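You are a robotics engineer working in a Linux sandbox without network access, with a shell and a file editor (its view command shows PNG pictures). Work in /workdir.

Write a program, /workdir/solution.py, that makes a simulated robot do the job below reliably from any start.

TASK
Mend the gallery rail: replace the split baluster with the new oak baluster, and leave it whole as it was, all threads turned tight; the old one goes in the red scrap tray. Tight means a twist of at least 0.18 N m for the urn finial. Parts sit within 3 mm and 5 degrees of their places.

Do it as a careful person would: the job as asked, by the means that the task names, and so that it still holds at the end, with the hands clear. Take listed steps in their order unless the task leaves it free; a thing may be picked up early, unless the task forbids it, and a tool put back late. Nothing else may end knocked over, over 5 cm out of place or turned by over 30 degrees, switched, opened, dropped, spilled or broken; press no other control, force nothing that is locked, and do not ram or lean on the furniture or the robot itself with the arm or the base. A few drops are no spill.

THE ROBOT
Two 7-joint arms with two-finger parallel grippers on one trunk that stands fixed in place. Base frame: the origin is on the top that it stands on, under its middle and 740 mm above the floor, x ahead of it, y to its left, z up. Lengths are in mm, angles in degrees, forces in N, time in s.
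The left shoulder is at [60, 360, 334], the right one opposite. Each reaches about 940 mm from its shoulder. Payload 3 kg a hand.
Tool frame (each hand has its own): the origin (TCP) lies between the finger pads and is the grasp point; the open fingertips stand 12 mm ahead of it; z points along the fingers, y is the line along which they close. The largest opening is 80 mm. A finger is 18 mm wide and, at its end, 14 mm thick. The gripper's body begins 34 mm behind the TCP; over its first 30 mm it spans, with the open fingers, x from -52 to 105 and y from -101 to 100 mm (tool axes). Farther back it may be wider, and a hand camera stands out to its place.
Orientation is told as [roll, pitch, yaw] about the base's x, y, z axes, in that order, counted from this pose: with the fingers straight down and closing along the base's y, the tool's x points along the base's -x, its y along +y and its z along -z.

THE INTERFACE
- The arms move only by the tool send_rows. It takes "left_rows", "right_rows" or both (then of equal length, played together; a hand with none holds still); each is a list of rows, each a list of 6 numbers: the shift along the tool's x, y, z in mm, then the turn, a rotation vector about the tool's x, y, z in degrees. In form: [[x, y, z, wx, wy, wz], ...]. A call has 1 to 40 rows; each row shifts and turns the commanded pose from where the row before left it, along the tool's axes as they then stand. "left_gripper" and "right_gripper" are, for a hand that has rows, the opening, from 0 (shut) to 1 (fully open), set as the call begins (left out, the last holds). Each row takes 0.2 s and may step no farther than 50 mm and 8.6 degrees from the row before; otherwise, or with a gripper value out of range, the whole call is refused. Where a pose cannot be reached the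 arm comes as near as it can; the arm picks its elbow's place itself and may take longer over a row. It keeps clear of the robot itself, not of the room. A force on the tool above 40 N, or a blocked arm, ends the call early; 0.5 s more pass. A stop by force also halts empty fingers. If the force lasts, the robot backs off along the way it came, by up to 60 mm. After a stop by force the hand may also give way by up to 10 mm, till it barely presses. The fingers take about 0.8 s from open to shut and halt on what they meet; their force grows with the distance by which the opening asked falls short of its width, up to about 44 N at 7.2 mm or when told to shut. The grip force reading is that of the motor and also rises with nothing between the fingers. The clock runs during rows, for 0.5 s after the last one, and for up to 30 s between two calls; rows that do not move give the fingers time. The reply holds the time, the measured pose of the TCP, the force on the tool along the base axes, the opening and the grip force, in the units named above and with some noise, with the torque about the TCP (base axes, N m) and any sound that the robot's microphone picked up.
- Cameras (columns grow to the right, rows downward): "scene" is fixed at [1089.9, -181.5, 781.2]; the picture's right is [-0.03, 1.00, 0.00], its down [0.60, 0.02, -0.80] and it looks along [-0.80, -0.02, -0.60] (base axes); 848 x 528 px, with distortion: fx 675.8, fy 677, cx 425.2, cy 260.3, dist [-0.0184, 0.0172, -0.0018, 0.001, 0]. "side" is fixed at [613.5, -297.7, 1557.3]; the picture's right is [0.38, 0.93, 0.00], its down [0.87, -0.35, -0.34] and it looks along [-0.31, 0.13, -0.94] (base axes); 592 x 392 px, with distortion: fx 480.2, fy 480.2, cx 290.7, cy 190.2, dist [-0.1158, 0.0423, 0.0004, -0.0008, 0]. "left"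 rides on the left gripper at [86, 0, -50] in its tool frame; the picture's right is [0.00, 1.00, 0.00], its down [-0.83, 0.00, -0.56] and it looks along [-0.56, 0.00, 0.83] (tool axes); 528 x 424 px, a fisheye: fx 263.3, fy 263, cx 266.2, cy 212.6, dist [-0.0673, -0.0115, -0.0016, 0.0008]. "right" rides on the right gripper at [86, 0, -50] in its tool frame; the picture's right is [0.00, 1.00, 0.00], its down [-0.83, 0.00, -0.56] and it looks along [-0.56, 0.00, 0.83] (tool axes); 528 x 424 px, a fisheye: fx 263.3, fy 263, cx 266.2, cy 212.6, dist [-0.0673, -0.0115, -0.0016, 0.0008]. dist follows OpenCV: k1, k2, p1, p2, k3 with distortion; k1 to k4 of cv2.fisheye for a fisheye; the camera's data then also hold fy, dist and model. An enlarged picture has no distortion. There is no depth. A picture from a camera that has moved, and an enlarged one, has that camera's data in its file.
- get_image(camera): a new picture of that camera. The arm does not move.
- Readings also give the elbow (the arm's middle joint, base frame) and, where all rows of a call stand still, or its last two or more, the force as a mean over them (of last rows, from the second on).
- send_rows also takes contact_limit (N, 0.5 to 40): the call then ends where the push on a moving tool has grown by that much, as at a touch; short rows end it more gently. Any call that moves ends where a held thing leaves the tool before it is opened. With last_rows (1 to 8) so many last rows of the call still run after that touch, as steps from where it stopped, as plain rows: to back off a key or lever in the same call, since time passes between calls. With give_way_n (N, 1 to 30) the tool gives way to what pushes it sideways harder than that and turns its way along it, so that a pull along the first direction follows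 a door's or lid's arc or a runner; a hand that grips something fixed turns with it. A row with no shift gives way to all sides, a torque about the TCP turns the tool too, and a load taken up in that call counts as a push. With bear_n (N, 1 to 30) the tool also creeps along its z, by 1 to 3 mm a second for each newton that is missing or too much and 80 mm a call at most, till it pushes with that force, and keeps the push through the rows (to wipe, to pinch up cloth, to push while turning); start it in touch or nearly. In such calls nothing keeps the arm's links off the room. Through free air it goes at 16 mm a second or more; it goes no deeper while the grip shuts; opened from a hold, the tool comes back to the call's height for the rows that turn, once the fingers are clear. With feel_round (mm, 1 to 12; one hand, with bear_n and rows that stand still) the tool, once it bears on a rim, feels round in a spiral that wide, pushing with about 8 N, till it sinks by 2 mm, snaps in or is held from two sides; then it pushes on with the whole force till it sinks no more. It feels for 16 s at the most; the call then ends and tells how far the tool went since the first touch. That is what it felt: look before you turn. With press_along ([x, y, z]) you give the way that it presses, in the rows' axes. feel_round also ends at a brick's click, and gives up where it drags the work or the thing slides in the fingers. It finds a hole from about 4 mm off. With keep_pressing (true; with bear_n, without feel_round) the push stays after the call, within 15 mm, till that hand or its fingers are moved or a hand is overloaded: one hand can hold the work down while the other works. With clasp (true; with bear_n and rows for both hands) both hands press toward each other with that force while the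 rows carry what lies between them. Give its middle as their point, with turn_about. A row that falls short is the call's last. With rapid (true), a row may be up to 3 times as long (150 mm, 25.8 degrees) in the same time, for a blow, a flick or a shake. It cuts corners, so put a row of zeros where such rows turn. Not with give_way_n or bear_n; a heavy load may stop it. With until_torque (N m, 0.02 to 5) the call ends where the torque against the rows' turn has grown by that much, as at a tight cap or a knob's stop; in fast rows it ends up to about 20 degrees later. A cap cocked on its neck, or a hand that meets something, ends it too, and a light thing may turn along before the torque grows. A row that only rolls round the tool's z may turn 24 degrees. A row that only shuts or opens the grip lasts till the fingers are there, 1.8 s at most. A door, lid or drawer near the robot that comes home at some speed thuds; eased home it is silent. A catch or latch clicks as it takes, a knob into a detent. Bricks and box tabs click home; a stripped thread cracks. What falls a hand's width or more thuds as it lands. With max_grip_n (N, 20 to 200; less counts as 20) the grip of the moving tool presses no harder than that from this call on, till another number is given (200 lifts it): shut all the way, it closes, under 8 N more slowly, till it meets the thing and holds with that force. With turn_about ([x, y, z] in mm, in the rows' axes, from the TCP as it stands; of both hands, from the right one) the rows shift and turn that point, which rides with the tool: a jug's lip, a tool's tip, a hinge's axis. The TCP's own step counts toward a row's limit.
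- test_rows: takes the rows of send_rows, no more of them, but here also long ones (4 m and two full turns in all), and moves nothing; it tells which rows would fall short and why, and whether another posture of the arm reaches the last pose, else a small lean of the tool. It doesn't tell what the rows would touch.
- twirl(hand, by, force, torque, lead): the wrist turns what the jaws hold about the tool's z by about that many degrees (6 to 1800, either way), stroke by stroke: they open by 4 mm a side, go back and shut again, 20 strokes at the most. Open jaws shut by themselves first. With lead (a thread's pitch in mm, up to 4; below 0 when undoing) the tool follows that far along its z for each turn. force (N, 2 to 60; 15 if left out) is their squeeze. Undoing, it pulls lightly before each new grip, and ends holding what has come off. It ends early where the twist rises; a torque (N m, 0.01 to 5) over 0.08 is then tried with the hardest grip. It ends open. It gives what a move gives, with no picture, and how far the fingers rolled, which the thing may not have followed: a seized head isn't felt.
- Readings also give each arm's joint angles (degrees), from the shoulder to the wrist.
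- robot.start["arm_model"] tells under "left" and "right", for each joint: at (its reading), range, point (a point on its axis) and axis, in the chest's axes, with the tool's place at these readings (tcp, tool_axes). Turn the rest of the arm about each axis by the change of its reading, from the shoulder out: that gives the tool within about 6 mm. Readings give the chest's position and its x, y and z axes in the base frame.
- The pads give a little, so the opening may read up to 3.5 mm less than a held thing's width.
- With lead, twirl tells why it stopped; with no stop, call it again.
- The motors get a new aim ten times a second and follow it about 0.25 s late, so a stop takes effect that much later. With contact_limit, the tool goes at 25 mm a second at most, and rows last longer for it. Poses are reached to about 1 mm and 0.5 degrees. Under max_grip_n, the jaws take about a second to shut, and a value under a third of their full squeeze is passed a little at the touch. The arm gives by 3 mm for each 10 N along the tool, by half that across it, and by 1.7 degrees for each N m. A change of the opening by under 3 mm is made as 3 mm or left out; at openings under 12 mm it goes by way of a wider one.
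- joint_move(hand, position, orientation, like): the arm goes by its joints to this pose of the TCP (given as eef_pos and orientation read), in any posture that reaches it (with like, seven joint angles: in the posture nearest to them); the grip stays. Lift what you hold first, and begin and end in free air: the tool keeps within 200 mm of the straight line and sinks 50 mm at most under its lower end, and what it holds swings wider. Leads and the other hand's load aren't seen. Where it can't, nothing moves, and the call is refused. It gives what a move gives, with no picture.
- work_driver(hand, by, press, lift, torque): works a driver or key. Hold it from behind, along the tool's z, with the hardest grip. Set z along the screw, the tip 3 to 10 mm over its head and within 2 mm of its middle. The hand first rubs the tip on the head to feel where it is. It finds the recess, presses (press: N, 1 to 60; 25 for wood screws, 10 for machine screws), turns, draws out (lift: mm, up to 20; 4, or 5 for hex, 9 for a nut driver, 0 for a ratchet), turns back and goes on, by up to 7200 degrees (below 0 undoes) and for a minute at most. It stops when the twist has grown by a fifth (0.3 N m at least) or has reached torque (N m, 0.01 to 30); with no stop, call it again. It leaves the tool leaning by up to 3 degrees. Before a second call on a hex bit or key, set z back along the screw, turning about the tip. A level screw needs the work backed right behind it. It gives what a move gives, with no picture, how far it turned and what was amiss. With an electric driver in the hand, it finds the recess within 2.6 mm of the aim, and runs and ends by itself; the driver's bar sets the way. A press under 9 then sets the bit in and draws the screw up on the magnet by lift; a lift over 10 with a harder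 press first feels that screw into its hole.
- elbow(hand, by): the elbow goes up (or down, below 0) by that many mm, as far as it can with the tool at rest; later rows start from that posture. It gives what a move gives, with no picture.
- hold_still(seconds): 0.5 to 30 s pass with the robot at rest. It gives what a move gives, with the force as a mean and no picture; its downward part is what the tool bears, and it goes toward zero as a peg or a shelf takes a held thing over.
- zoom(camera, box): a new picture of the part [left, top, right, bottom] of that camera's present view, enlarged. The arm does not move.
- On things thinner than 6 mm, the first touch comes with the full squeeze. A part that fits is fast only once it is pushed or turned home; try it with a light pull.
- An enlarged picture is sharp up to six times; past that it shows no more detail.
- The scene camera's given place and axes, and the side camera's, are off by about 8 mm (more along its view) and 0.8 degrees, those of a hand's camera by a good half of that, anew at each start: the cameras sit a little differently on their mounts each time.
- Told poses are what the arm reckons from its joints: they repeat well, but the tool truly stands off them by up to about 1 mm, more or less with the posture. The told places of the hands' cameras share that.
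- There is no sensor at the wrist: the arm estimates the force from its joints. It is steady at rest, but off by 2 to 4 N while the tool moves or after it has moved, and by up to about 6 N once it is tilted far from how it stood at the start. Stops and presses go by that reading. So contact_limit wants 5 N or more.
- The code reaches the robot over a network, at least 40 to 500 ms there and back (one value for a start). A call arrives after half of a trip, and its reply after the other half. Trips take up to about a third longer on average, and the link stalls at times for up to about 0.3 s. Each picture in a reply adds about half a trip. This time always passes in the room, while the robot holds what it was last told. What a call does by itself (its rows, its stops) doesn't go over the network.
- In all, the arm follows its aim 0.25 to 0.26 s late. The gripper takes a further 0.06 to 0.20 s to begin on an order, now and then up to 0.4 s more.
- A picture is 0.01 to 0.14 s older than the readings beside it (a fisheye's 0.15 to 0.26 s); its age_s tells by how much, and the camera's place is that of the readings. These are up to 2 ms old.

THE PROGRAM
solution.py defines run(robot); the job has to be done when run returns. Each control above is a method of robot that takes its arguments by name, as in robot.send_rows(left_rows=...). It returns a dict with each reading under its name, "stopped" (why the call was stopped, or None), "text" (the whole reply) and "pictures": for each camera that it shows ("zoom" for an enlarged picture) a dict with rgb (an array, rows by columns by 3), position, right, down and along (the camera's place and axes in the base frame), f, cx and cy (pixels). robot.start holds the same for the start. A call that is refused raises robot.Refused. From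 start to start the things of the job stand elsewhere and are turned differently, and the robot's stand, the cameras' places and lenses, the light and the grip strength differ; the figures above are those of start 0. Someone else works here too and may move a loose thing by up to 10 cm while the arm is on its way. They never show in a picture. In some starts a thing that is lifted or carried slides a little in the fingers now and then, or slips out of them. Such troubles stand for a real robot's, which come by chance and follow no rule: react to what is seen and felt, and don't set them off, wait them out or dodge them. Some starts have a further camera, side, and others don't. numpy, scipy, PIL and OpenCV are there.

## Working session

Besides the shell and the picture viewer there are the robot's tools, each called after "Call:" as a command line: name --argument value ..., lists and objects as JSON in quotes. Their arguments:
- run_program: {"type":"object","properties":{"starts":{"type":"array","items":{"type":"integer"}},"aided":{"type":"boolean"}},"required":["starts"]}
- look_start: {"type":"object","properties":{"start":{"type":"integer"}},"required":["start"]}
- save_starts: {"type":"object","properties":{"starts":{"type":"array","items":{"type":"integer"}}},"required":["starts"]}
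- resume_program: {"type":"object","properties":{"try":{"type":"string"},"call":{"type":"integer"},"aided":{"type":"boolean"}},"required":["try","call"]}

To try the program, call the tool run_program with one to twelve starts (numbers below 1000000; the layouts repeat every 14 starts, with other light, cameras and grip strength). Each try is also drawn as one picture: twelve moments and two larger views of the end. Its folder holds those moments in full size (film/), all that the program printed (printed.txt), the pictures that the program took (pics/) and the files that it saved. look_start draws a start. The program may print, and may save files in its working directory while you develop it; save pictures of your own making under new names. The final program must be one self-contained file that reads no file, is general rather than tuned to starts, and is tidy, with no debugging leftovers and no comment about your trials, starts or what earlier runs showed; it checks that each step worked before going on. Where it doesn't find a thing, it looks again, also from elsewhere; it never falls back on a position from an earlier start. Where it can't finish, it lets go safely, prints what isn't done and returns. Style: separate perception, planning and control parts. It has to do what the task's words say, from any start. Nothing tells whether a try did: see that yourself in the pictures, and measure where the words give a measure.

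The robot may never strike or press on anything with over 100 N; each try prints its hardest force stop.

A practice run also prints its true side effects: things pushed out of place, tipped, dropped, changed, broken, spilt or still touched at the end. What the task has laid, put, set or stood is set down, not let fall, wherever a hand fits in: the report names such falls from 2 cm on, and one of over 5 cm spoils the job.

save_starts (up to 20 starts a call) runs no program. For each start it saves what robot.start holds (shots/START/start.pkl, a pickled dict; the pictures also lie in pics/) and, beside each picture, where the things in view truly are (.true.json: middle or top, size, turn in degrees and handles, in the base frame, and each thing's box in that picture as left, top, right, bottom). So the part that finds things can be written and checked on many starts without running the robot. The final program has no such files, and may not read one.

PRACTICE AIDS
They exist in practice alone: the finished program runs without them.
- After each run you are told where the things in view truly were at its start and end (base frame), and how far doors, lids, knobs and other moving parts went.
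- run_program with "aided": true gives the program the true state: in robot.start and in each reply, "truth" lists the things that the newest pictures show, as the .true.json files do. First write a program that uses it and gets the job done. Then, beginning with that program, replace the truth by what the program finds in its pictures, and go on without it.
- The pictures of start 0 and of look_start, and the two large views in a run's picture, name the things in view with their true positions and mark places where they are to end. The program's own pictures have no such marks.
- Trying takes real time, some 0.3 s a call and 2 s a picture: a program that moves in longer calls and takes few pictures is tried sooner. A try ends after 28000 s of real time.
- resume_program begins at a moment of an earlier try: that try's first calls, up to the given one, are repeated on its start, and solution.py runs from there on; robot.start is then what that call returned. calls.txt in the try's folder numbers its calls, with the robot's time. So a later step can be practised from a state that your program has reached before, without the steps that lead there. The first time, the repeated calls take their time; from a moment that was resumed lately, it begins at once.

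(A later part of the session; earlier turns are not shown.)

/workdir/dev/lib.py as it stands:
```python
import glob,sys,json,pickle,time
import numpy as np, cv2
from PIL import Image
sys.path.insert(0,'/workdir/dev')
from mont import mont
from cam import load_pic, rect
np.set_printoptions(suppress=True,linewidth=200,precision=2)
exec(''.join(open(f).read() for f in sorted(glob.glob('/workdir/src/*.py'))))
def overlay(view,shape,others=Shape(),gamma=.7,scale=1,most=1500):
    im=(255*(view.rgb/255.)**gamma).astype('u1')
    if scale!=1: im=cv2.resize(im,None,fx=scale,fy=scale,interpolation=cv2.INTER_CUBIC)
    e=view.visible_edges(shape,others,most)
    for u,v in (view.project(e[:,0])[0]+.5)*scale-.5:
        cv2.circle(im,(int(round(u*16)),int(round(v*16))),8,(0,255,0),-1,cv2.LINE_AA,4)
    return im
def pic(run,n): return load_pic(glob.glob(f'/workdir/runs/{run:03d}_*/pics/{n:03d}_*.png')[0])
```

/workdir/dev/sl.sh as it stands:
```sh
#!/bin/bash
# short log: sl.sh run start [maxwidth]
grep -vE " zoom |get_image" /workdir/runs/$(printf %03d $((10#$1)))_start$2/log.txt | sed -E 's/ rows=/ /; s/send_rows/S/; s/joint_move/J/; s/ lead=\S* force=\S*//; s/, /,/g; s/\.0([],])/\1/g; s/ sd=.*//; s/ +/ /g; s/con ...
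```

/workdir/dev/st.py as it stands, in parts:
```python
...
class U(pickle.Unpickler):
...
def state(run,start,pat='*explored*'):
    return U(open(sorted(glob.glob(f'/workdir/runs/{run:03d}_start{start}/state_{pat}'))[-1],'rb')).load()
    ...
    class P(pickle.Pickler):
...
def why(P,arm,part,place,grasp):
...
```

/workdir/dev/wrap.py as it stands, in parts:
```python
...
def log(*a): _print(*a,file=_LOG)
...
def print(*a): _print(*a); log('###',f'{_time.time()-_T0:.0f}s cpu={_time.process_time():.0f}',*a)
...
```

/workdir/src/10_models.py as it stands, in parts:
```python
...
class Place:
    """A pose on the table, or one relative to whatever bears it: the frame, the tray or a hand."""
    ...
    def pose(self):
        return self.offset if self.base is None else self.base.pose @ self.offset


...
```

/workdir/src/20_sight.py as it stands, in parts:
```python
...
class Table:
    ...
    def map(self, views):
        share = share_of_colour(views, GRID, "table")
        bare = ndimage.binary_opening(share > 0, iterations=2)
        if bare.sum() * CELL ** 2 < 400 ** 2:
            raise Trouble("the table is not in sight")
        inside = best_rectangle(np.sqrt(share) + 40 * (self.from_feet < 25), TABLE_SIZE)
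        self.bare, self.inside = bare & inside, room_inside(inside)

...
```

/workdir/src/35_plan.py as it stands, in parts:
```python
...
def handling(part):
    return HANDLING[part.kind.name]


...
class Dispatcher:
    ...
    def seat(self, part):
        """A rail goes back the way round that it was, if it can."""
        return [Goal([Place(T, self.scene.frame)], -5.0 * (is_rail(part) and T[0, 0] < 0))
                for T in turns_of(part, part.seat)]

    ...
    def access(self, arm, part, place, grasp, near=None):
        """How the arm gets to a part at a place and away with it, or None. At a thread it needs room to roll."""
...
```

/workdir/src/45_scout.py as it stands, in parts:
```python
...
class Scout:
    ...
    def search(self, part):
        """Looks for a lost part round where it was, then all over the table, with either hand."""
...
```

```bash
cd /workdir/dev; ls ../runs/025_start{5,8,11}/*fit-the-finial*; cat > t34.py <<'E'
from st import *
for n in (11,8):
    job=state(25,n,'*fit-the-finial*'); sc,d,P=job.scene,job.dispatcher,job.body.planner
    part=[f for f in sc.finials if f.base is None][0]; print(n,part.pose[:3,3],part.tight,sc.frame.pose[:3,3],part.seat[:3,3])
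    for arm in P.arms.values():
        print(arm.name,len(arm.refused))
        for g in handling(part).grasps[::3]:
            print('  pick',why(P,arm,part,part,g)[:70],'| drop',why(P,arm,part,Place(part.seat,sc.frame),g)[:70], d.access(arm,part,Place(part.seat,sc.frame),g) is not None)
E
OMP_NUM_THREADS=1 python3 t34.py
```

```text
../runs/025_start11/state_0563_fit-the-finial.pkl
../runs/025_start11/state_0568_fit-the-finial.pkl
../runs/025_start5/state_0740_fit-the-finial.pkl
../runs/025_start5/state_0745_fit-the-finial.pkl
../runs/025_start8/state_0587_fit-the-finial.pkl
../runs/025_start8/state_0620_fit-the-finial.pkl
../runs/025_start8/state_0720_fit-the-finial.pkl
../runs/025_start8/state_0727_fit-the-finial.pkl
11 [ 270. -360.    0.] False [199.44 -60.46   0.81] [-168.    0.  182.]
left 0
  pick n=13 room [43. 48.  4. 43.] load 4 elbow 427 q=[  46.   71.   44.   67 | drop n=19 room [29. 28. 26. 27.] load 74 elbow 612 q=[  34.   24.   47.  11 True
  pick n=37 room [27. 24. 13. 28.] load 13 elbow 465 q=[  68.   60.    8.   7 | drop n=42 room [28. 28. 23. 27.] load 74 elbow 611 q=[ 34.  24.  48. 114. - True
  pick n=53 room [29. 25. 13. 29.] load 13 elbow 464 q=[ 67.  60.   9.  70. - | drop n=50 room [38. 38. 38. 38.] load 74 elbow 610 q=[ 32.  25.  50. 114. - True
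  pick n=43 room [27. 23. 14. 28.] load 14 elbow 465 q=[69. 60.  8. 70. -8. 5 | drop n=30 room [28. 28. 23. 27.] load 74 elbow 612 q=[ 35.  23.  46. 114. - True
right 0
  pick notrack [0, 0, 13, 0] | drop notrack [0, 0, 0, 0] False
  pick notrack [5, 3, 13, 2] | drop notrack [0, 0, 0, 0] False
  pick notrack [2, 6, 22, 3] | drop notrack [0, 0, 0, 0] False
  pick notrack [1, 4, 10, 2] | drop notrack [0, 0, 0, 0] False
8 [418.9   59.57   0.01] False [266.15 -17.2    0.97] [168.   0. 182.]
left 0
  pick hand -27@1/6 | drop n=34 room [180. 155. 110. 147.] load 110 elbow 657 q=[ 14. -14.  26. 1 True
  pick hand -39@3/6 | drop n=33 room [165. 154. 110. 147.] load 110 elbow 626 q=[  99.  -26.  -64 True
  pick hand -27@1/6 | drop n=46 room [131. 133. 110. 134.] load 110 elbow 625 q=[ -23.  -27.   64 True
  pick hand -39@3/6 | drop n=51 room [130. 131. 110. 132.] load 110 elbow 624 q=[-24. -27.  65. 1 True
right 0
  pick hand -27@1/6 | drop n=41 room [180. 155. 110. 147.] load 110 elbow 620 q=[ -4.  24.  62. 1 True
  pick hand -39@3/6 | drop n=54 room [151. 138. 110. 134.] load 110 elbow 619 q=[ 115.   24.  -62 True
  pick hand -27@1/6 | drop n=34 room [180. 155. 110. 147.] load 110 elbow 620 q=[  -3.   23.   62 True
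  pick hand -39@3/6 | drop n=27 room [151. 138. 110. 134.] load 110 elbow 619 q=[-65. -24. 118. 1 True
```

```bash
cd /workdir; dev/sl.sh 25 13 200 | awk '/Step: fit the finial/{c++} c>=2' | sed -E 's/ t=[0-9.]+//; s/ q=.*//' | grep -v " J " | cut -c1-170 | awk 'NR<=75'
```

```text
### 1546s cpu=236 Step: fit the finial
 PLAN finial left scores -0.2 1.1 to [272.31 27.24 209.8 ] yaw -160 cpu 52
 >> head pan,tilt: [-23,67.1]
 >> head pan,tilt: [-23,67.1]
 >> head pan,tilt: [-23,67.1]
 >> head pan,tilt: [-23,67.1]
 >> head pan,tilt: [-23,67.1]
 >> head pan,tilt: [-23,67.1]
#778 1611s S l 1:[0,0,0,0,0,0] p=[489.8,299.9,100.4] o=[0.1,-0.1,30.1] F=[1.2,0.8,-0.4] M=[0.09,0.02,-0.04] w=56.2/0.0
 >> head pan,tilt: [-23,67.1]
 TRUTH urnfinia[416,347,28]/146/0
 fit155 sight d=[ 6.11 5.48 0. -0. 0. 0.13] at=[496.11 305.48 0. ] yaw=120.13 m=0.09 n=186
 TROUBLE the finial is not where it was
### 1612s cpu=289 Setback: the finial is not where it was
=== SAVED 779 find-the-finial
### 1612s cpu=289 Step: find the finial
 >> head pan,tilt: [-23,67.1]
 >> head pan,tilt: [-23,67.1]
 >> head pan,tilt: [-23,67.1]
#783 1615s S l 1:[0,0,0,0,0,0] p=[631.1,280.5,439] o=[0.2,0.1,172.3] F=[1.1,0.8,-0.6] M=[-0.01,0.18,-0.21] w=56.2/0.1
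 >> head pan,tilt: [-23,67.1]
 >> head pan,tilt: [-23,67.1]
 >> head pan,tilt: [-23,67.1]
 >> head pan,tilt: [-23,67.1]
#788 1618s S l 1:[0,0,0,0,0,0] p=[709.4,319.3,439] o=[0.2,0,140] F=[1.5,0.4,-1.2] M=[0.09,0.19,-0.25] w=56.2/0.1
 >> head pan,tilt: [-23,67.1]
 >> head pan,tilt: [-23,67.1]
 >> head pan,tilt: [-23,67.1]
#792 1621s S l 1:[0,0,0,0,0,0] p=[520.7,431.3,439.5] o=[-0.2,-0.1,-171.3] F=[0.8,0.3,-1.6] M=[0.13,-0.09,-0.3] w=56.2/0.0
 >> head pan,tilt: [-23,67.1]
 >> head pan,tilt: [-23,67.1]
 >> head pan,tilt: [-23,67.1]
#796 1623s S l 1:[0,0,0,0,0,0] p=[617.3,88.5,439.4] o=[0.2,-0.1,154.2] F=[1.8,1.3,-1.3] M=[-0.07,0.17,-0.03] w=56.2/0.1
 >> head pan,tilt: [-23,67.1]
 fit156 recognise d=[-2.17 2.72 -0.01 0. 0.01 -0.93] at=[417.83 347.72 -0.01] yaw=-0.93 m=0.68 n=214
 fit157 recognise d=[ 3.85 -10.86 0. 0. 0. -0.75] at=[308.85 39.14 0. ] yaw=-0.75 m=0.38 n=172
 fit158 recognise d=[ 2.82 0.37 -0. 0. -0. -0.41] at=[502.82 85.37 -0. ] yaw=-0.41 m=0.36 n=214
 fit159 recognise d=[-4.9 2.93 0. -0. -0. -0.05] at=[-469.9 -72.07 0. ] yaw=-0.05 m=0.32 n=30
 fit160 recognise d=[ 4.08 1.55 0. -0. 0. 7.44] at=[438.33 345.47 17.41] yaw=-11.79 m=0.44 n=181
 fit161 recognise d=[-5. 1.2 -0. 0. 0. 0.32] at=[392.52 355.03 17.4 ] yaw=-16.54 m=0.44 n=204
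 fit162 recognise d=[ 5.71 10.61 0. -0. -0. 0.13] at=[472.25 70.49 17.4 ] yaw=-15.18 m=0.35 n=210
 fit163 recognise d=[-0.38 0.26 -0. 0. 0. 0.99] at=[512.93 101.02 17.4 ] yaw=-150.05 m=0.51 n=176
 fit164 recognise d=[11.01 9.84 0. -0. -0. 5.57] at=[305.99 32.71 17.4 ] yaw=84.27 m=0.42 n=96
 fit165 recognise d=[-3.68 7.82 0. -0. -0. 2.07] at=[277.18 62.15 17.4 ] yaw=125.42 m=0.43 n=86
 fit166 recognise d=[ 0.84 -1.58 -0. 0. -0. -4.77] at=[-520.03 -90.32 17.4 ] yaw=91.70 m=0.41 n=34
 fit167 recognise d=[-8.06 -3.72 0. 0. -0. -1.4 ] at=[-475. -75.92 17.4 ] yaw=29.99 m=0.34 n=24
 >> head pan,tilt: [-23,67.1]
 >> head pan,tilt: [-23,67.1]
 >> head pan,tilt: [-23,67.1]
#801 1630s S l 1:[0,0,0,0,0,0] p=[412.1,316.3,232] o=[-0.2,0.2,80.4] F=[0.9,0.3,-0.7] M=[0.3,-0.01,-0.1] w=56.2/0.0
 >> head pan,tilt: [-23,67.1]
 fit168 recognise d=[-1.86 -0.8 0.04 -0.05 0.01 -0.46] at=[415.85 347.21 0.03] yaw=-1.38 m=0.64 n=314
=== SAVED 802 fit-the-finial
### 1630s cpu=293 Step: fit the finial
 PLAN finial left scores -0.2 1.0 to [272.31 27.24 209.8 ] yaw -160 cpu 22
 >> head pan,tilt: [-23,67.1]
 >> head pan,tilt: [-23,67.1]
#805 1657s S l 1:[0,0,0,0,0,0] p=[415.8,348.1,100.2] o=[0,-0.1,118.5] F=[0.8,0.8,-1] M=[0.07,0.01,-0.07] w=56.2/0.1
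 >> head pan,tilt: [-23,67.1]
 fit169 sight d=[ 0.37 -0.5 0.01 -0.02 0.02 -0.03] at=[416.47 347.31 0.04] yaw=-1.42 m=0.61 n=196
 fit170 sight d=[-0.15 0.39 0.08 -0.04 0.02 -0.14] at=[416.07 347.34 0.12] yaw=-1.56 m=0.68 n=334
#808 1659s S l 1:[0.4,-0.1,25,-0,0.1,0.1] p=[415.7,347.4,74.5] o=[0,-0.1,118.5] F=[0.6,1.3,0.1] M=[-0.13,0.11,0] w=56.2/0.1
 >> head pan,tilt: [-23,67.1]
#809 1659s S l 1:[0,0,0,0,0,0] p=[415.6,347.4,74.8] o=[0,-0.1,118.5] F=[1,1.3,0.1] M=[-0.13,0.16,-0.01] w=56.2/0.0
 >> head pan,tilt: [-23,67.1]
 fit171 confirm d=[-0.07 -0.46 0.02 -0.01 0.01 0.01] at=[416.54 347.31 0.14] yaw=-1.55 m=0.66 n=222
#811 1661s S l 9:[0,0,45,0,0,0] cl=9 p=[415.9,347.3,29.8] o=[0,-0.1,118.6] F=[0.7,2,-0.2] M=[-0.29,0.11,0.1] w=56.2/0.1
 >> head pan,tilt: [-23,67.1]
#812 1662s S l 2:[0,0,0,0,0,0] max_grip_n=200 gripper=0.0 p=[415.8,347.2,29.8] o=[0,-0.1,118.5] F=[0.7,1.9,-0.1] M=[-0.29,0.08,0.13] w=33.8/42.1
 >> head pan,tilt: [-23,67.1]
#813 1664s S l 16:[0.1,0.1,-80,0,0,0] cl=15 p=[415.5,347.3,109.7] o=[0,-0.1,118.6] F=[1.5,0,-1.6] M=[0.13,0.11,-0.2] w=33.8/41.6
 >> head pan,tilt: [-23,67.1]
#814 1664s S l 1:[0,0,0,0,0,0] p=[415.4,347.3,109.6] o=[0,-0.1,118.6] F=[1.4,0.2,-1.7] M=[0.11,0.1,-0.21] w=33.8/42.2
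 >> head pan,tilt: [-23,67.1]
 TRUTH urnfinia[416,347,108]/146/0
```

```bash
cd /workdir; sed -i 's/grep -vE " zoom |get_image"/grep -vE " zoom |get_image|>> head pan,tilt: [^|]*$"/' dev/sl.sh; dev/sl.sh 25 13 200 | awk '/^#814 /{c++} c>=1' | sed -E 's/ t=[0-9.]+//; s/ q=.*//' | cut -c1-190 | head -70; grep -n "TRUTH.*gallery" runs/025_start13/log.txt | cut -c1-90
```

```text
#814 1664s S l 1:[0,0,0,0,0,0] p=[415.4,347.3,109.6] o=[0,-0.1,118.6] F=[1.4,0.2,-1.7] M=[0.11,0.1,-0.21] w=33.8/42.2
 >> head pan,tilt: [-23,67.1]
 TRUTH urnfinia[416,347,108]/146/0
 fit172 sight d=[ 0.24 -0.39 0.04 0.36 0.36 0.01] at=[416.23 347.17 79.98] yaw=-1.41 m=0.63 n=272
 fit173 sight d=[ 0.4 0.14 -0.5 -0.14 -0.63 0.04] at=[416.08 347.01 80.48] yaw=-1.45 m=0.71 n=348
 HELD finial change [ 0.68 -0.34 -0.56 0.23 -0.28 0.05] vs nominal [ 0.67 -0.33 -0.88 0.23 -0.08 0.05] at [416.08 347.01 80.48]
#817 1668s J l p=[405.8,186.6,177.8] o=[-2.4,0.5,38.2] F=[0.9,1.2,-1.8] M=[-0.19,0.07,-0.1] w=33.8/42.0
 >> head pan,tilt: [-23,67.1]
#818 1669s J l p=[323.6,59.5,241.3] o=[-2,-2.1,-40.7] F=[0.8,1.1,-1.9] M=[0,0.17,-0.13] w=33.8/41.8
 >> head pan,tilt: [-23,67.1]
#819 1670s J l p=[272.3,27.8,248.6] o=[0,0,-76.4] F=[1.6,0.8,-2] M=[0.24,0.16,-0.08] w=33.8/41.6
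 >> head pan,tilt: [-23,67.1]
#820 1671s S l 1:[0,0,0,0,0,0] p=[272.6,27.8,248.7] o=[0,0,-76.3] F=[1.6,0.7,-1.9] M=[0.24,0.16,-0.1] w=33.8/42.3
 >> head pan,tilt: [-23,67.1]
 TRUTH urnfinia[272,28,247]/-49/0
 fit174 sight d=[-0.5 0.27 0.68 0.14 0.48 -0.05] at=[271.97 28.1 218.81] yaw=163.60 m=0.70 n=272
 fit175 sight d=[ 0.54 0.14 -0.58 -0.18 -0.54 0. ] at=[272.13 28.41 219.38] yaw=163.59 m=0.81 n=351
 HELD finial change [ 0.1 0.12 0.19 -0.04 -0.06 0.06] vs nominal [ 0.78 -0.22 -0.68 0.19 -0.14 0.11] at [272.13 28.41 219.38]
 fit176 sight d=[-0.7 0.65 0.38 -0.03 0.13 0.13] at=[149.73 -88.18 -0.08] yaw=43.58 m=0.64 n=441
 fit177 sight d=[ 0.56 -0.88 0.05 -0.14 -0.09 0.01] at=[150.74 -88.43 -0.03] yaw=43.59 m=0.63 n=923
 fit178 stud_foot d=[ 0.1 -0.93 -0. 0. -0. 0. ] at=[272.55 27.16 182.13] yaw=43.59 m=0.66 n=83
#827 1678s test_rows l 40:[0,0,33.2,0,0,-156]
#828 1678s test_rows l 40:[0,0,33.2,0,0,156]
#829 1678s S l 1:[-1.1,0.2,24.3,0,-0,0.1] p=[272.5,26.8,224.9] o=[0,-0.1,-76.8] F=[1.1,1.7,-0.3] M=[-0.13,0.17,-0.14] w=33.8/42.1
 >> head pan,tilt: [-23,67.1]
#830 1679s S l 3:[-0.2,0.3,0.2,-0,0,-0.1] p=[272.3,26.3,224.5] o=[-0.1,0.2,-76.6] F=[0.3,1,-0.7] M=[-0.1,0.21,-0.05] w=33.8/41.9
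 >> head pan,tilt: [-23,67.1]
#831 1680s S l 3:[-0,0.4,0,-0.1,-0.1,-0] p=[273.2,27,223.9] o=[0,0,-76.5] F=[0.9,-0.1,-1.1] M=[0.06,0.31,-0.12] w=33.8/42.1
 >> head pan,tilt: [-23,67.1]
#832 1680s S l 3:[-0.2,-0.1,-0.3,0,0,0] p=[272.7,26.2,224.3] o=[0.2,-0.2,-76.5] F=[0.7,0.3,-1.3] M=[0.02,0.15,-0.12] w=33.8/42.1
 >> head pan,tilt: [-23,67.1]
#833 1681s S l 3:[0.1,0.2,-0.1,0.1,0.1,0] p=[273.7,26.3,224.4] o=[-0.2,0.1,-76.5] F=[0.7,-0.2,-2] M=[0.09,0.08,-0.08] w=33.8/42.4
 >> head pan,tilt: [-23,67.1]
#834 1682s S l 3:[0.2,-0.3,-0,-0.1,-0.1,0] p=[273.1,27,224.3] o=[0,-0.1,-76.8] F=[0.9,0.8,-1.4] M=[0,0.24,-0.17] w=33.8/42.1
 >> head pan,tilt: [-23,67.1]
#835 1683s S l 6:[0,0,11,0,0,0] cl=6 p=[273.1,27.1,217.6] o=[0,-0.1,-76.7] F=[0.6,0.5,-0.4] M=[-0.11,0.27,-0.04] w=33.8/42.0
 >> head pan,tilt: [-23,67.1] | stopped in row 6 (left hand): the force on the tool changed by as much as was asked; the commanded pose now lies on the row's line,as far along as the tool go
#836 1685s S l 4:[0,0,0,0,0,-75] p=[273.3,27.5,217.2] o=[0.1,0,-1.9] F=[1.6,5.5,-0.2] M=[-0.07,-0.08,-0.49] w=32.9/42.1
 >> head pan,tilt: [-23,67.1]
#837 1687s twirl l by=150.0 torque=0.3 p=[272.7,26.6,217.1] o=[0.1,0,-1.5] F=[1.9,0.4,-1.3] M=[0.09,0.24,-0.14] w=0.0/32.6
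 >> head pan,tilt: [-23,67.1] | fingers rolled: 0.0 | strokes: 0 | stopped: the grip shut on nothing
#838 1687s S l 1:[0,0,0,0,0,0] p=[272.8,26.6,217.1] o=[0.1,0,-1.5] F=[1.8,0.5,-1.4] M=[0.08,0.24,-0.16] w=0.0/32.3
 >> head pan,tilt: [-23,67.1]
#839 1688s S l 1:[0.2,0.5,5.1,0.1,-0,0] p=[273,27.5,212.5] o=[0.1,0,-1.5] F=[1.4,1.5,-0.6] M=[-0.07,0.16,-0.07] w=0.0/32.9
 >> head pan,tilt: [-23,67.1]
 TROUBLE the finial does not come tight
### 1688s cpu=317 Setback: the finial does not come tight
#840 1688s S l 1:[0,0,0,0,0,0] gripper=0.7 p=[272.9,27.5,212.5] o=[0.1,0,-1.5] F=[1.4,1.7,-0.5] M=[-0.1,0.17,-0.08] w=55.6/0.2
 >> head pan,tilt: [-23,67.1]
#841 1689s S l 4:[0,0,0,0,0,75] p=[272.5,27,212.7] o=[-0.4,0,-76.7] F=[1.6,-2.2,1.5] M=[0.07,0.18,-0.06] w=55.6/0.0
 >> head pan,tilt: [-23,67.1]
#842 1690s S l 1:[0.1,0.1,0.4,-0.2,-0,-0.1] p=[273.1,27.1,212.1] o=[0.1,0.1,-76.2] F=[2.3,-0.9,0.3] M=[-0.01,0.26,-0.04] w=55.6/0.1
 >> head pan,tilt: [-23,67.1]
#843 1692s S l 8:[-0.7,0.3,-36.4,0,0,0] cl=15 p=[273,26.1,248.7] o=[0.2,0,-76.3] F=[1.9,-1.1,-2.1] M=[0.04,0.25,-0.22] w=55.6/0.0
 >> head pan,tilt: [-23,67.1]
#844 1695s J l p=[242.2,-60.7,404.2] o=[2,-8.2,-88.9] F=[0.9,0.7,0.2] M=[0.08,0.2,-0.27] w=55.6/0.1
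 >> head pan,tilt: [-23,67.1]
#845 1695s J l p=[215.2,-75.9,567.7] o=[7.5,-14.4,-97.6] F=[1.2,1.1,-1.6] M=[0.01,-0.03,-0.32] w=55.6/0.2
 >> head pan,tilt: [-23,67.1]
#846 1696s J l p=[208.8,-31.8,714.3] o=[14.1,-19.3,-101.4] F=[0.4,-0.2,-1.5] M=[-0.24,-0.06,-0.16] w=55.6/0.0
 >> head pan,tilt: [-23,67.1]
#847 1697s J l p=[204.3,35.4,814.9] o=[20.2,-22.2,-104.9] F=[1,1,-0.8] M=[-0.28,0.02,-0.25] w=55.6/0.0
 >> head pan,tilt: [-23,67.1]
#848 1697s J l p=[209.9,122.2,889.4] o=[25.4,-24.7,-105.8] F=[1,0.7,-2.3] M=[-0.12,-0.05,-0.11] w=55.6/0.0
 >> head pan,tilt: [-23,67.1]
#849 1698s J l p=[201.8,137.4,899.6] o=[27.3,-24.8,-108.4] F=[-0.8,0.4,-1.4] M=[-0.1,-0.19,-0.16] w=55.6/0.0
 >> head pan,tilt: [-23,67.1]
=== SAVED 849 take-off-the-finial
### 1698s cpu=318 Not done. Still to do,first of all: take off the finial
17:     TRUTH galleryb[151,-89,95]/43/0 oakbalus[69,-165,90]/43/0 oakbalus[110,-127,90]/43
1632:     TRUTH galleryb[151,-89,95]/44/0 oakbalus[70,-166,90]/44/0 oakbalus[110,-128,90]/
```

```bash
cd /workdir; sed -i 's/ | sed -E /'" | grep -v '>> head pan,tilt: \\\\[[^|]*\$' | sed -E /" dev/sl.sh; cat > dev/sl.sh <<'E'
#!/bin/bash
# short log: sl.sh run start [maxwidth]
grep -vE " zoom |get_image|>> head pan, ?tilt: [^|]*$" /workdir/runs/$(printf %03d $((10#$1)))_start$2/log.txt | sed -E 's/head pan, ?tilt: [^|]*\| //; s/ rows=/ /; s/send_rows/S/; s/joint_move/J/; s/ lead=\S* force=\S*//; s/, /,/g; s/\.0([],])/\1/g; s/ sd=.*//; s/ +/ /g; s/contact_limit/cl/; s/ t=[0-9.]+//; s/; the commanded pose.*//; s/the force on the tool changed by as much as was asked/touch/' | cut -c1-${3:-200}
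E
for s in 13 8; do dev/sl.sh 25 $s 170 | grep -A22 -m1 "stud_foot" | tail -19; done
```

```text
#650 1148s S l 3:[-0.4,0.1,-0.2,0.1,0.1,0.1] p=[28.7,-204.2,224.4] o=[-0.3,0.1,-77] F=[0.6,1.1,-1.6] M=[-0.11,0.05,-0.17] w=34.0/41.5
#651 1150s S l 6:[0,0,11,0,0,0] cl=6 p=[28.3,-203.9,217.9] o=[-0.2,0.1,-77] F=[-0.8,2.6,-0.1] M=[-0.15,-0.16,-0.09] w=34.0/41.7
 >> stopped in row 5 (left hand): touch
#652 1151s S l 2:[0,0,0,0,0,-36] p=[28.3,-204.3,217.7] o=[0,0,-41.2] F=[0.7,0.9,-1.5] M=[-0.1,0.09,-0.37] w=33.8/42.3
#653 1166s twirl l by=78.0 torque=0.3 p=[29.3,-205.1,217.1] o=[0,0.1,-58.8] F=[0.2,0.6,-0.7] M=[-0.04,0.02,-0.09] w=52.0/0.0
 >> fingers rolled: 78.0 | strokes: 2
#654 1166s S l 1:[0,0,0,0,0,-18.1] p=[28.8,-204.7,217.3] o=[0,0.2,-40.3] F=[1.3,1.1,-2] M=[0,0.07,-0.09] w=52.0/0.0
#655 1166s S l 1:[0.4,0.2,-0.1,0,-0.2,0.3] p=[28.8,-204.8,217.4] o=[0,0.2,-40.7] F=[0.9,0.9,-2.4] M=[0.04,0.02,-0.07] w=52.0/0.0
#656 1179s twirl l by=78.0 torque=0.3 p=[29.3,-205.2,217.2] o=[-0.1,0.3,-58.8] F=[0.1,1.6,-1.4] M=[-0.12,0.17,-0.07] w=52.7/0.0
 >> fingers rolled: 78.0 | strokes: 2
#657 1180s S l 1:[0,0,0,0,0,-18.1] p=[29.2,-205.1,216.8] o=[0,0.4,-40.5] F=[0.6,0.8,-0.8] M=[-0.04,0.02,-0.1] w=52.7/0.0
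#658 1180s S l 1:[0.8,0.2,-0.2,-0,-0.4,0.1] p=[28.3,-204.5,217.3] o=[0.1,-0.1,-40.7] F=[0.6,-0.2,-1.1] M=[0.09,0.02,-0.1] w=52.7/0.0
#659 1195s twirl l by=78.0 torque=0.3 p=[29,-205.1,216.7] o=[-0.4,0,-58.5] F=[0.6,0.1,-0.2] M=[-0.11,0.07,-0.15] w=52.0/0.1
 >> fingers rolled: 78.0 | strokes: 2
#660 1196s S l 1:[0,0,0,0,0,-17.8] p=[29.2,-205,217.7] o=[-0.4,0,-40.8] F=[1.7,0.9,-0.9] M=[-0.19,0.09,-0.1] w=52.0/0.1
#661 1196s S l 1:[0.6,0.2,0.4,-0.4,-0,-0] p=[29.5,-204.2,216.8] o=[0.1,0.1,-41.1] F=[0.8,0.3,-0.2] M=[-0.1,0,-0.09] w=52.0/0.0
#662 1209s twirl l by=78.0 torque=0.3 p=[29,-204.4,216.5] o=[0.3,-0.3,-59] F=[0.2,1.2,0.5] M=[-0.04,0.05,-0.24] w=52.7/0.0
 >> fingers rolled: 78.0 | strokes: 2
#663 1209s S l 1:[0,0,0,0,0,-18.2] p=[29,-204.4,216.4] o=[0.3,-0.3,-40.5] F=[1.7,1.4,-1.1] M=[-0.17,0.19,-0.01] w=52.7/0.1
#649 1085s S l 6:[0,0,11,0,0,0] cl=6 p=[149.7,-138,218.2] o=[0,0,-103.8] F=[-0.8,-2.6,-0.4] M=[0.23,-0.14,0.12] w=34.0/40.8
 >> stopped in row 6 (left hand): touch
#650 1087s S l 4:[0,0,0,0,0,-75] p=[149.8,-138.5,218.7] o=[-0.1,-0.1,-29] F=[1.9,-1.9,-2.1] M=[0.32,0.18,-0.37] w=33.8/40.9
#651 1097s twirl l by=150.0 torque=0.3 p=[150.7,-138.7,218] o=[0,0,-178.6] F=[1.7,-2.1,-1.5] M=[0.03,0.2,-0.08] w=51.5/0.0
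 >> fingers rolled: 150.0 | strokes: 2
#652 1098s S l 8:[0,0,0,0,0,-150] p=[150.7,-139,217.9] o=[0,0.1,-28.1] F=[-0.1,-1.6,-1.2] M=[0.21,0.04,-0.16] w=51.5/0.1
#653 1098s S l 1:[0.9,0,-1.1,-0,-0.1,0.3] p=[149.8,-137.9,218.5] o=[-0.4,-0.2,-29.1] F=[1.3,-1.5,-1.7] M=[0.22,0.03,-0.05] w=51.5/0.1
#654 1111s twirl l by=150.0 torque=0.3 p=[152,-138.3,218.2] o=[-0.2,-0.1,-177.9] F=[0.3,-0.7,-1.3] M=[0.11,-0.06,-0.13] w=51.8/0.0
 >> fingers rolled: 150.0 | strokes: 2
#655 1113s S l 8:[0,0,0,0,0,-149.3] p=[151.7,-138.2,218.4] o=[0.1,-0.2,-28.4] F=[1.1,-1.7,-0.7] M=[0.19,0.04,-0.02] w=51.8/0.1
#656 1113s S l 1:[1.6,-1.1,-0.3,0.1,0,0.1] p=[149.5,-138.9,218.6] o=[0.1,-0.2,-28.9] F=[0.8,-1.3,-0.4] M=[0.1,-0.09,0.04] w=51.8/0.0
#657 1125s twirl l by=150.0 torque=0.3 p=[150.6,-138.9,218] o=[0.1,-0.1,-177.9] F=[0.5,-0.5,-2.4] M=[0.09,0.08,0] w=51.8/0.1
 >> fingers rolled: 150.0 | strokes: 2
#658 1126s S l 8:[0,0,0,0,0,-149.3] p=[150.9,-139,218.1] o=[-0.1,0.2,-28.3] F=[0.7,-2.1,-1.4] M=[0.24,0.12,-0.05] w=51.8/0.1
#659 1127s S l 1:[1,0,-0.2,-0.1,-0.1,0.2] p=[149.2,-138.4,218] o=[-0.1,0.2,-28.8] F=[0.6,-2.5,-0.7] M=[0.29,0.11,0.01] w=51.8/0.0
#660 1139s twirl l by=150.0 torque=0.3 p=[150.5,-138.9,217.5] o=[-0.1,0.4,-177.9] F=[1.7,-1,-2.9] M=[0.12,0.17,0.06] w=51.5/0.0
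 >> fingers rolled: 150.0 | strokes: 2
#661 1140s S l 8:[0,0,0,0,0,-149.3] p=[150.6,-139.3,217.5] o=[0.1,-0.2,-28.1] F=[2.6,-1.6,-1.1] M=[0.24,0.11,-0.08] w=51.5/0.1
#662 1141s S l 1:[0.9,0.3,-0.3,0.2,0.2,0.3] p=[149.3,-138.3,218.3] o=[0.1,-0.2,-28.6] F=[2.5,-1.2,-1.2] M=[0.28,0.23,0.07] w=51.5/0.0
```

```bash
cd /workdir; dev/sl.sh 25 11 170 | awk '/Step: take off the finial/{c++} c==2' | grep -v " J " | sed -n '4,50p' | cut -c1-150
```

```text
#142 384s S r 1:[0,0,0,0,0,0] p=[315.3,-71.7,336.8] o=[-0.1,-15,173.8] F=[3.2,2.1,-1.4] M=[-0.22,0.06,0.01] w=79.9/0.1
 fit51 calibrate d=[ 0.81 5.15 -7.93 -0.18 0.03 0.32] at=[194.5 -58.02 -8.46] yaw=84.01 m=0.75 n=609
 fit52 calibrate d=[-0.82 0.52 0.63 0.09 -0.04 -0.02] at=[193.89 -58.78 -7.83] yaw=83.99 m=0.78 n=1233
#147 390s S r 1:[0,0,0,0,0,0] p=[232.9,-100.5,358.6] o=[-0.1,0,128.7] F=[0.3,1,-1] M=[0.07,-0.11,-0.01] w=79.9/0.0
 fit53 calibrate d=[ 3.03 1.56 -8.38 -0.15 0.29 0.2 ] at=[198.31 -56.22 -8.91] yaw=83.89 m=0.64 n=388
 fit54 calibrate d=[ 0.03 0.96 0.01 0.03 -0.19 0.02] at=[197.36 -56.08 -8.9 ] yaw=83.91 m=0.73 n=759
#153 394s S r 1:[0,0,0,0,0,0] p=[157.7,-92.9,359.2] o=[-0.2,-0.1,38.6] F=[2.6,1.3,-2.8] M=[0.1,0.17,0.05] w=79.9/0.0
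 fit55 calibrate d=[ 3.53 -3.03 -8.55 0.26 0.24 0.24] at=[202.94 -56.23 -9.08] yaw=83.93 m=0.64 n=387
 fit56 calibrate d=[ 0.79 0.25 0.11 -0.01 -0.15 0.05] at=[202.78 -55.42 -8.97] yaw=83.98 m=0.71 n=768
#158 399s S r 1:[0,0,0,0,0,0] p=[165.9,-18.1,358.8] o=[0,0.2,-51.2] F=[2,1.3,-0.5] M=[-0.05,0.05,-0.01] w=79.9/0.1
 fit57 calibrate d=[-1.64 -2.78 -8.69 0.38 -0.19 0.22] at=[202.12 -61.34 -9.21] yaw=83.91 m=0.65 n=385
 fit58 calibrate d=[ 0.17 -1.17 0.25 -0.18 -0.05 0.09] at=[203.3 -61.3 -8.97] yaw=84.00 m=0.67 n=780
#166 406s S r 1:[0,0,0,0,0,0] p=[241.1,-26,359.2] o=[-0.2,0.1,-141.1] F=[1.9,1.7,-2] M=[-0.05,0.11,0.01] w=79.9/0.0
 fit59 calibrate d=[-1.62 2.14 -9.05 -0.06 -0.31 0.22] at=[197.23 -60.78 -9.57] yaw=83.91 m=0.60 n=379
 fit60 calibrate d=[-0.95 -0.42 0.73 -0.07 0.1 0.03] at=[197.54 -61.77 -8.84] yaw=83.93 m=0.71 n=774
 MOUNT [ -0.75 0.13 -10.08 -0.22 0.01 -0.06] frame [200.22 -58.66 -0.03 0.01 0.02 84.02]
#170 410s S r 1:[0,0,0,0,0,0] gripper=0.7 p=[241.1,-25.9,359.2] o=[-0.2,0.1,-141.1] F=[2,1.8,-2] M=[-0.06,0.11,0.02] w=55.9/0.0
#173 412s S r 1:[0,0,0,0,0,0] p=[217.8,107.7,281.4] o=[0,0.2,113.9] F=[2.2,1.5,-2.5] M=[0.21,0.16,-0.03] w=55.9/0.1
 fit61 sight d=[ 0.18 -0.76 0.31 -0.14 -0.03 -0.1 ] at=[200.99 -58.56 0.28] yaw=83.92 m=0.67 n=270
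 fit62 sight d=[-0.07 0.65 0.4 0.23 -0.06 0.16] at=[200.34 -58.57 0.68] yaw=84.09 m=0.70 n=618
#177 416s S r 1:[-0.2,-0.4,23.4,-0,-0.3,-0.3] p=[217.9,107.8,258.1] o=[0,-0.3,113.9] F=[1.6,2.1,-2] M=[-0.05,0.26,0.03] w=55.9/0.1
#178 416s S r 1:[0,0,0,0,0,0] p=[217.8,107.7,258.4] o=[0,-0.3,113.9] F=[1.6,2.1,-2] M=[-0.06,0.26,0.02] w=55.9/0.2
 fit63 confirm d=[-0.33 0.67 -1.58 0. -0.03 -0.01] at=[218.19 108.95 181.34] yaw=84.07 m=0.66 n=178
#180 417s S r 10:[0,0,45,0,0,0] cl=9 p=[217.9,108.2,213.5] o=[0,-0.3,113.9] F=[2.2,2.5,-1.4] M=[-0.07,0.2,0.02] w=55.9/0.0
#181 418s test_rows r 40:[0,0,0,0,0,-156]
#182 418s test_rows r 40:[0,0,0,0,0,156]
#183 418s S r 1:[0,0,0,0,0,0] gripper=0.6 p=[217.9,108.2,213.4] o=[0,-0.3,113.9] F=[2.2,2.5,-1.4] M=[-0.07,0.2,0.02] w=48.1/0.0
#184 418s S r 6:[0,0,0.9,0,0,75] gripper=0.6 p=[217.8,108,212.3] o=[0.3,-0.2,38.9] F=[2,3.2,-0.5] M=[-0.1,0.06,-0.07] w=48.1/0.0
#185 421s S r 9:[0,0,0,0,0,-150] gripper=0.0 p=[217.5,108.3,212.8] o=[0.1,-0.2,-171.1] F=[2.6,3.2,-1] M=[-0.27,0.2,0.16] w=34.0/28.4
#186 423s S r 10:[0,0,-0.4,0,0,150] gripper=0.6 p=[218.6,108.1,212.4] o=[0.3,0.1,38.8] F=[1.6,1.9,-0.2] M=[-0.03,0.06,-0.06] w=47.8/0.2
#187 428s S r 9:[0,0,0,0,0,-150] gripper=0.0 p=[217.5,108.3,212.9] o=[0.1,-0.2,-171] F=[1.2,3.3,-1.6] M=[-0.39,-0.1,0.03] w=34.3/28.4
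#188 430s S r 10:[0,0,-0.4,0,0,150] gripper=0.6 p=[217.9,108.3,213.1] o=[0.2,-0.2,38.9] F=[1.7,1.7,-0.7] M=[0.02,0.36,-0.06] w=48.3/0.0
#189 434s S r 9:[0,0,0,0,0,-150] gripper=0.0 p=[217.8,108.5,213.6] o=[0.1,-0.2,-170.8] F=[0.2,3.3,-1.2] M=[-0.19,-0.11,-0.01] w=34.3/28.4
#190 436s S r 10:[0,0,-0.4,0,0,150] gripper=0.6 p=[217.9,108.6,213.7] o=[0.2,0,38.8] F=[2.1,0.7,-2.6] M=[0.16,0.1,-0.16] w=48.3/0.1
#191 441s S r 9:[0,0,0,0,0,-150] gripper=0.0 p=[217.7,108.4,214.1] o=[0.1,-0.3,-170.9] F=[2,1.7,0.5] M=[-0.24,0.13,-0.08] w=34.0/27.4
#192 442s S r 10:[0,0,-0.4,0,0,150] gripper=0.6 p=[218.2,108.3,213.5] o=[0.1,0,38.7] F=[2.9,2,-2.6] M=[-0.03,0.08,-0.08] w=47.8/0.1
#193 446s S r 9:[0,0,0,0,0,-150] gripper=0.0 p=[217.9,108.4,213.9] o=[0,-0.1,-171] F=[2.4,2.5,-0.8] M=[-0.24,0.08,-0.1] w=34.3/27.8
#194 450s S r 10:[0,0,-0.4,0,0,150] gripper=0.6 p=[217.9,108.8,214] o=[0.1,0.2,38.7] F=[1.9,2.1,-1] M=[-0.01,0.12,-0.14] w=48.3/0.0
#195 454s S r 9:[0,0,0,0,0,-150] gripper=0.0 p=[217.8,108.3,214.4] o=[0.1,-0.2,-171.1] F=[0.4,0.8,-2.3] M=[0.13,0.04,0.08] w=34.3/28.0
#196 456s S r 10:[0,0,-0.4,0,0,150] gripper=0.6 p=[218.4,108.3,214.7] o=[0.2,0.1,38.8] F=[2.8,2.8,-1.8] M=[-0.17,0.29,0.1] w=48.3/0.1
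#197 460s S r 9:[0,0,0,0,0,-150] gripper=0.0 p=[217.9,108.2,215] o=[0.1,-0.2,-171.1] F=[0.7,2,-1.8] M=[-0.11,0.15,0.11] w=34.0/28.0
#198 462s S r 10:[0,0,-0.4,0,0,150] gripper=0.6 p=[217.9,107.9,214.9] o=[0.2,-0.3,39] F=[1.1,1,-2.3] M=[-0.01,0.09,0] w=47.8/0.1
#199 466s S r 9:[0,0,0,0,0,-150] gripper=0.0 p=[218.5,108.3,215.3] o=[0,-0.1,-171.1] F=[3.5,3,-1.1] M=[-0.12,0.19,-0.11] w=34.3/28.6
#200 467s S r 10:[0,0,-0.4,0,0,150] gripper=0.6 p=[218.5,108.5,215.4] o=[0.2,0.1,38.8] F=[1.9,0.9,-1.8] M=[0.12,0.04,0] w=48.3/0.0
#201 471s S r 9:[0,0,0,0,0,-150] gripper=0.0 p=[217.5,108.1,215.6] o=[0,-0.2,-170.7] F=[2.6,0.6,-0.4] M=[-0.17,0.19,0.09] w=34.3/28.3
#202 474s S r 10:[0,0,-0.4,0,0,150] gripper=0.6 p=[218,108.1,215.7] o=[0.2,-0.1,39] F=[1.8,1.2,-3.1] M=[0.14,0.13,0.04] w=48.3/0.0
#203 479s S r 9:[0,0,0,0,0,-150] gripper=0.0 p=[217.9,108.1,216.1] o=[0.1,-0.3,-170.9] F=[1.1,2.4,0] M=[-0.03,0.03,-0.03] w=34.0/28.4
```

```bash
cd /workdir; dev/sl.sh 25 5 210 | grep -B14 -A22 -m1 "held thing left" | sed -E 's/ M=\S+//' | grep -v " J "; grep -h "HELD" runs/025_start*/log.txt | sed -E 's/\[ +/[/g; s/ +/ /g' | awk '{ if ($0 ~ /change/) print }' | python3 -c "
import sys,re
for l in sys.stdin:
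    v=[float(x) for x in re.search(r'change \[([^\]]*)\]',l)[1].split()]
    if max(map(abs,v[:3]))>2.2 or max(map(abs,v[3:]))>1.5: print(l.strip()[:170])
"
```

```text
#637 983s S l 1:[0,0,0,0,0,0] p=[392.4,423.1,176.9] o=[-0.1,11.9,-40.2] F=[-0.7,-0.8,-1.4] w=73.9/0.1
 fit148 sight d=[ 0.59 0.38 0.02 -0. 0. 0.12] at=[420.16 398.75 0.06] yaw=140.17 m=0.78 n=206
 fit149 sight d=[-0.4 -0.53 0.06 0. 0.13 0.11] at=[420.81 398.88 0.13] yaw=140.28 m=0.75 n=557
#641 985s S l 6:[-69.7,-0.1,105.1,0,-0.1,-0.4] p=[428.1,392.9,59.6] o=[0,11.9,-39.7] F=[-0.5,1.5,-0.3] w=73.9/0.1
#642 985s S l 1:[0,0,0,0,0,0] p=[427.8,392.7,59.8] o=[0,11.8,-39.7] F=[-0.3,1.5,-0.2] w=73.9/0.1
 fit150 confirm d=[ 0.21 -0.34 0.1 -0. -0.06 -0.23] at=[420.86 399.29 0.23] yaw=140.05 m=0.77 n=191
#644 986s S l 9:[0,0,45,0,0,0] cl=9 p=[420.8,399.2,15.4] o=[0,11.9,-39.7] F=[0.6,0.6,0.8] w=73.9/0.0
#645 987s S l 2:[0,0,0,0,0,0] max_grip_n=200 gripper=0.0 p=[420.6,399.1,15.5] o=[-0.1,11.8,-39.7] F=[0.6,0.1,1.1] w=50.8/24.7
#646 987s S l 16:[16.4,-0,-78.3,0,0,0] cl=15 p=[421,399,57.8] o=[-0.1,11.7,-39.6] F=[-0.5,0.6,-1.1] w=15.5/0.0
 >> stopped in row 9 (left hand): the held thing left the tool
 TROUBLE the left hand was stopped: stopped in row 9 (left hand): the held thing left the tool
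### 987s cpu=157 Setback: the left hand was stopped: stopped in row 9 (left hand): the held thing left the tool
#647 988s S l 1:[0,0,0,0,0,0] gripper=0.925 p=[420.9,399,57.7] o=[-0.1,11.8,-39.6] F=[-0.4,0.5,-0.8] w=73.6/0.0
#648 988s S l 8:[7.8,-0.2,-37,-0.1,0.2,0.1] cl=15 p=[420.8,399.2,95.7] o=[-0.1,11.8,-39.7] F=[-0.5,1.7,-1.8] w=73.6/0.0
=== SAVED 648 find-the-top-rail
### 988s cpu=157 Step: find the top rail
#651 990s S l 1:[0,0,0,0,0,0] p=[563.2,413.6,439.7] o=[-0.1,-0.1,-173.9] F=[0.1,-0.4,-0.1] w=73.6/0.1
 TRUTH moldedto[421,400,9]/140/0
#654 991s S l 1:[0,0,0,0,0,0] p=[657.8,443.5,439.7] o=[0,0.1,152.5] F=[-0.8,1.4,-0.8] w=73.6/0.1
#658 992s S l 1:[0,0,0,0,0,0] p=[433.6,581.5,439.3] o=[-0.1,0.2,-149.6] F=[1.9,0.9,0.3] w=73.6/0.1
#662 994s S l 1:[0,0,0,0,0,0] p=[557.5,206.3,439.3] o=[0.1,0,163] F=[0.4,2.1,0.3] w=73.6/0.0
 fit151 recognise d=[1.32 0.98 0.01 0. 0.01 0.14] at=[423.36 400.1 0.01] yaw=140.14 m=0.78 n=429
 fit152 recognise d=[-2.34 0.21 0.01 -0. 0.01 0.12] at=[401.66 418.34 0.01] yaw=140.12 m=0.62 n=422
 fit153 recognise d=[ 3.85 1.79 0.01 -0. -0. 0. ] at=[445.9 381.1 0.01] yaw=140.00 m=0.61 n=436
 fit154 recognise d=[ 0.63 -0.26 0.01 -0. 0. 0.07] at=[374.69 440.6 0.01] yaw=140.07 m=0.56 n=412
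HELD top rail change [-1.34 -0.33 6.96 0.08 -0.13 -0.05] vs nominal [-1.64 0.06 6.33 -0.1 -0.03 0.1 ] at [420.83 399.52 73.66]
HELD sub rail change [-1.56 -0.14 5.53 -0.15 3.59 0.13] vs nominal [-1.59 0.22 5.73 -0.24 3.58 0.02] at [-249.58 170.68 73.99]
HELD sub rail change [-1.09 -0.32 2.79 0.14 0.03 0.15] vs nominal [-1.44 0.08 2.3 -0.05 0.06 0.08] at [440.62 -20.64 76.85]
HELD top rail change [-0.79 0.46 4.09 -0.13 -0.03 0.08] vs nominal [-0.89 0.49 4.15 -0.11 -0.04 0.09] at [136.43 -48.66 177.55]
HELD sub rail change [0.05 0.37 4.18 -0.35 0.08 -0.07] vs nominal [0.16 -0.17 4.48 -0.12 0.08 -0.1 ] at [340.09 -140.63 76.12]
HELD new baluster change [2.62 -0.37 2.06 0.16 0.59 -0.07] vs nominal [3.65 -0.22 2.91 -0.24 0.68 -0.32] at [305.04 23.03 18.2 ]
```

```bash
cd /workdir; for r in 23 25; do grep -vE " zoom |get_image|>> head pan,tilt: [^|]*$" runs/0${r}_start8/log.txt | grep -B12 -A3 -m1 "held thing left" | grep -v "fit[0-9]" | sed -E 's/ M=\S+//; s/ F=\S+//; s/ q=.*//' | cut -c1-170; echo; done; grep -h "TRUTH" runs/025_start8/log.txt | grep -o "urnfinia[^ ]*" | tr '\n' ' '
```

```text
#205 601s send_rows l rows=2:[0.0, 0.0, 0.0, 0.0, 0.0, 0.0] max_grip_n=200 gripper=0.0 t=650.3 p=[382.5,104.4,223.5] o=[0.1,0.0,-88.5] w=33.8/41.6
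#206 602s send_rows l rows=3:[0.0, 0.0, -12.0, 0.0, 0.0, 0.0] contact_limit=15 t=651.7 p=[382.3,104.3,236.4] o=[0.1,0.0,-88.5] w=33.8/40.9
#207 603s send_rows l rows=4:[0.0, 0.0, 0.0, 0.0, 0.0, 75.1] t=653.3 p=[382.3,103.8,236.7] o=[0.1,0.2,-162.9] w=33.8/41.1
#208 603s send_rows l rows=1:[-0.2, 0.2, 0.7, -0.0, -0.2, 0.4] t=654.3 p=[382.3,103.6,235.3] o=[0.0,0.1,-164.0] w=33.8/40.9
#209 604s send_rows l rows=3:[0.0, 0.0, -14.0, 0.0, 0.0, 0.0] contact_limit=15 t=655.7 p=[383.0,103.6,249.4] o=[0.1,0.1,-164.0] w=33.8/41.6
#210 605s send_rows l rows=1:[0.0, 0.0, 0.0, 0.0, 0.0, 0.0] t=656.7 p=[382.8,103.4,249.4] o=[0.1,0.2,-164.0] w=33.8/41.7
     TRUTH galleryb[266,-17,95]/46/0 oakbalus[189,-98,90]/46/0 oakbalus[228,-57,90]/46/0 oakbalus[344,64,90]/46/0 mortised[266,-17,157]/46/0 moldedto[266,-17,173]/46/0 ur
   HELD finial change [ 0.78 -0.09  0.88  0.05 -0.31  0.06] vs nominal [ 0.78 -0.09  0.88  0.05 -0.31  0.06] at [383.48 103.66 218.52]
#213 608s joint_move l  t=659.4 p=[413.1,158.6,241.9] o=[0.4,0.5,-155.1] w=33.8/40.7
#214 609s joint_move l  t=660.9 p=[448.2,230.9,222.5] o=[1.7,-0.7,-143.7] w=0.0/31.7
     >> heard: thud | stopped (left hand): the held thing left the tool; the commanded pose is now the measured one
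   TROUBLE the left arm was stopped: stopped (left hand): the held thing left the tool; the commanded pose is now the measured one
### 609s cpu=93 Setback: the left arm was stopped: stopped (left hand): the held thing left the tool; the commanded pose is now the measured one
#215 609s send_rows l rows=1:[0.0, 0.0, 0.0, 0.0, 0.0, 0.0] gripper=0.7 t=662.5 p=[448.1,230.2,222.8] o=[1.7,-0.7,-143.7] w=55.8/0.1

#240 534s send_rows r rows=2:[0.0, 0.0, 0.0, 0.0, 0.0, 0.0] max_grip_n=200 gripper=0.0 t=487.3 p=[382.1,103.9,217.6] o=[-0.1,0.0,106.2] w=34.0/40.5
#241 536s send_rows r rows=4:[0.0, -0.0, -11.0, 0.0, 0.0, 0.0] contact_limit=12 t=488.9 p=[382.0,104.1,229.4] o=[-0.1,0.0,106.2] w=34.0/41.0
#242 537s send_rows r rows=1:[0.0, 0.0, 0.0, 0.0, 0.0, 0.0] t=489.9 p=[381.9,104.1,229.3] o=[-0.1,0.0,106.2] w=34.0/41.2
     TRUTH galleryb[266,-17,95]/46/0 oakbalus[266,-17,90]/46/0 urnfinia[382,105,227]/77/0
#244 541s send_rows r rows=4:[0.0, -0.0, -19.3, 0.0, 0.0, 0.0] contact_limit=15 t=492.1 p=[381.9,103.8,248.0] o=[-0.1,0.0,106.2] w=34.0/40.8
#245 542s send_rows r rows=1:[0.0, 0.0, 0.0, 0.0, 0.0, 0.0] t=493.1 p=[381.8,103.8,247.7] o=[-0.1,0.0,106.2] w=34.0/41.0
     TRUTH urnfinia[381,104,246]/78/0
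   HELD finial change [-0.01 -0.01 -0.14 -0.05 -0.2   0.04] vs nominal [-0.01 -0.01 -0.14 -0.05 -0.2   0.04] at [381.8  103.92 217.84]
#248 547s joint_move r  t=496.6 p=[422.9,61.6,242.8] o=[0.3,0.2,114.4] w=0.0/28.5
     >> heard: thud | stopped (right hand): the held thing left the tool; the commanded pose is now the measured one
   TROUBLE the right arm was stopped: stopped (right hand): the held thing left the tool; the commanded pose is now the measured one
### 547s cpu=79 Setback: the right arm was stopped: stopped (right hand): the held thing left the tool; the commanded pose is now the measured one
#249 548s send_rows r rows=1:[0.0, 0.0, 0.0, 0.0, 0.0, 0.0] gripper=0.6 t=498.2 p=[422.9,61.7,242.8] o=[0.3,0.2,114.4] w=48.0/0.1

urnfinia[149,-139,209]/46/0 urnfinia[381,104,209]/46/0 urnfinia[149,-139,226]/73/0 urnfinia[149,-138,246]/73/0 urnfinia[430,449,107]/-154/0 urnfinia[430,450,28]/-153/0 urnfinia[382,105,227]/77/0 urnfinia[381,104,246]/78/0 urnfinia[418,60,28]/97/0 urnfinia[416,402,28]/-151/0 urnfinia[416,402,107]/-151/0 urnfinia[151,-138,246]/14/0 urnfinia[148,-137,209]/-20/0 
```

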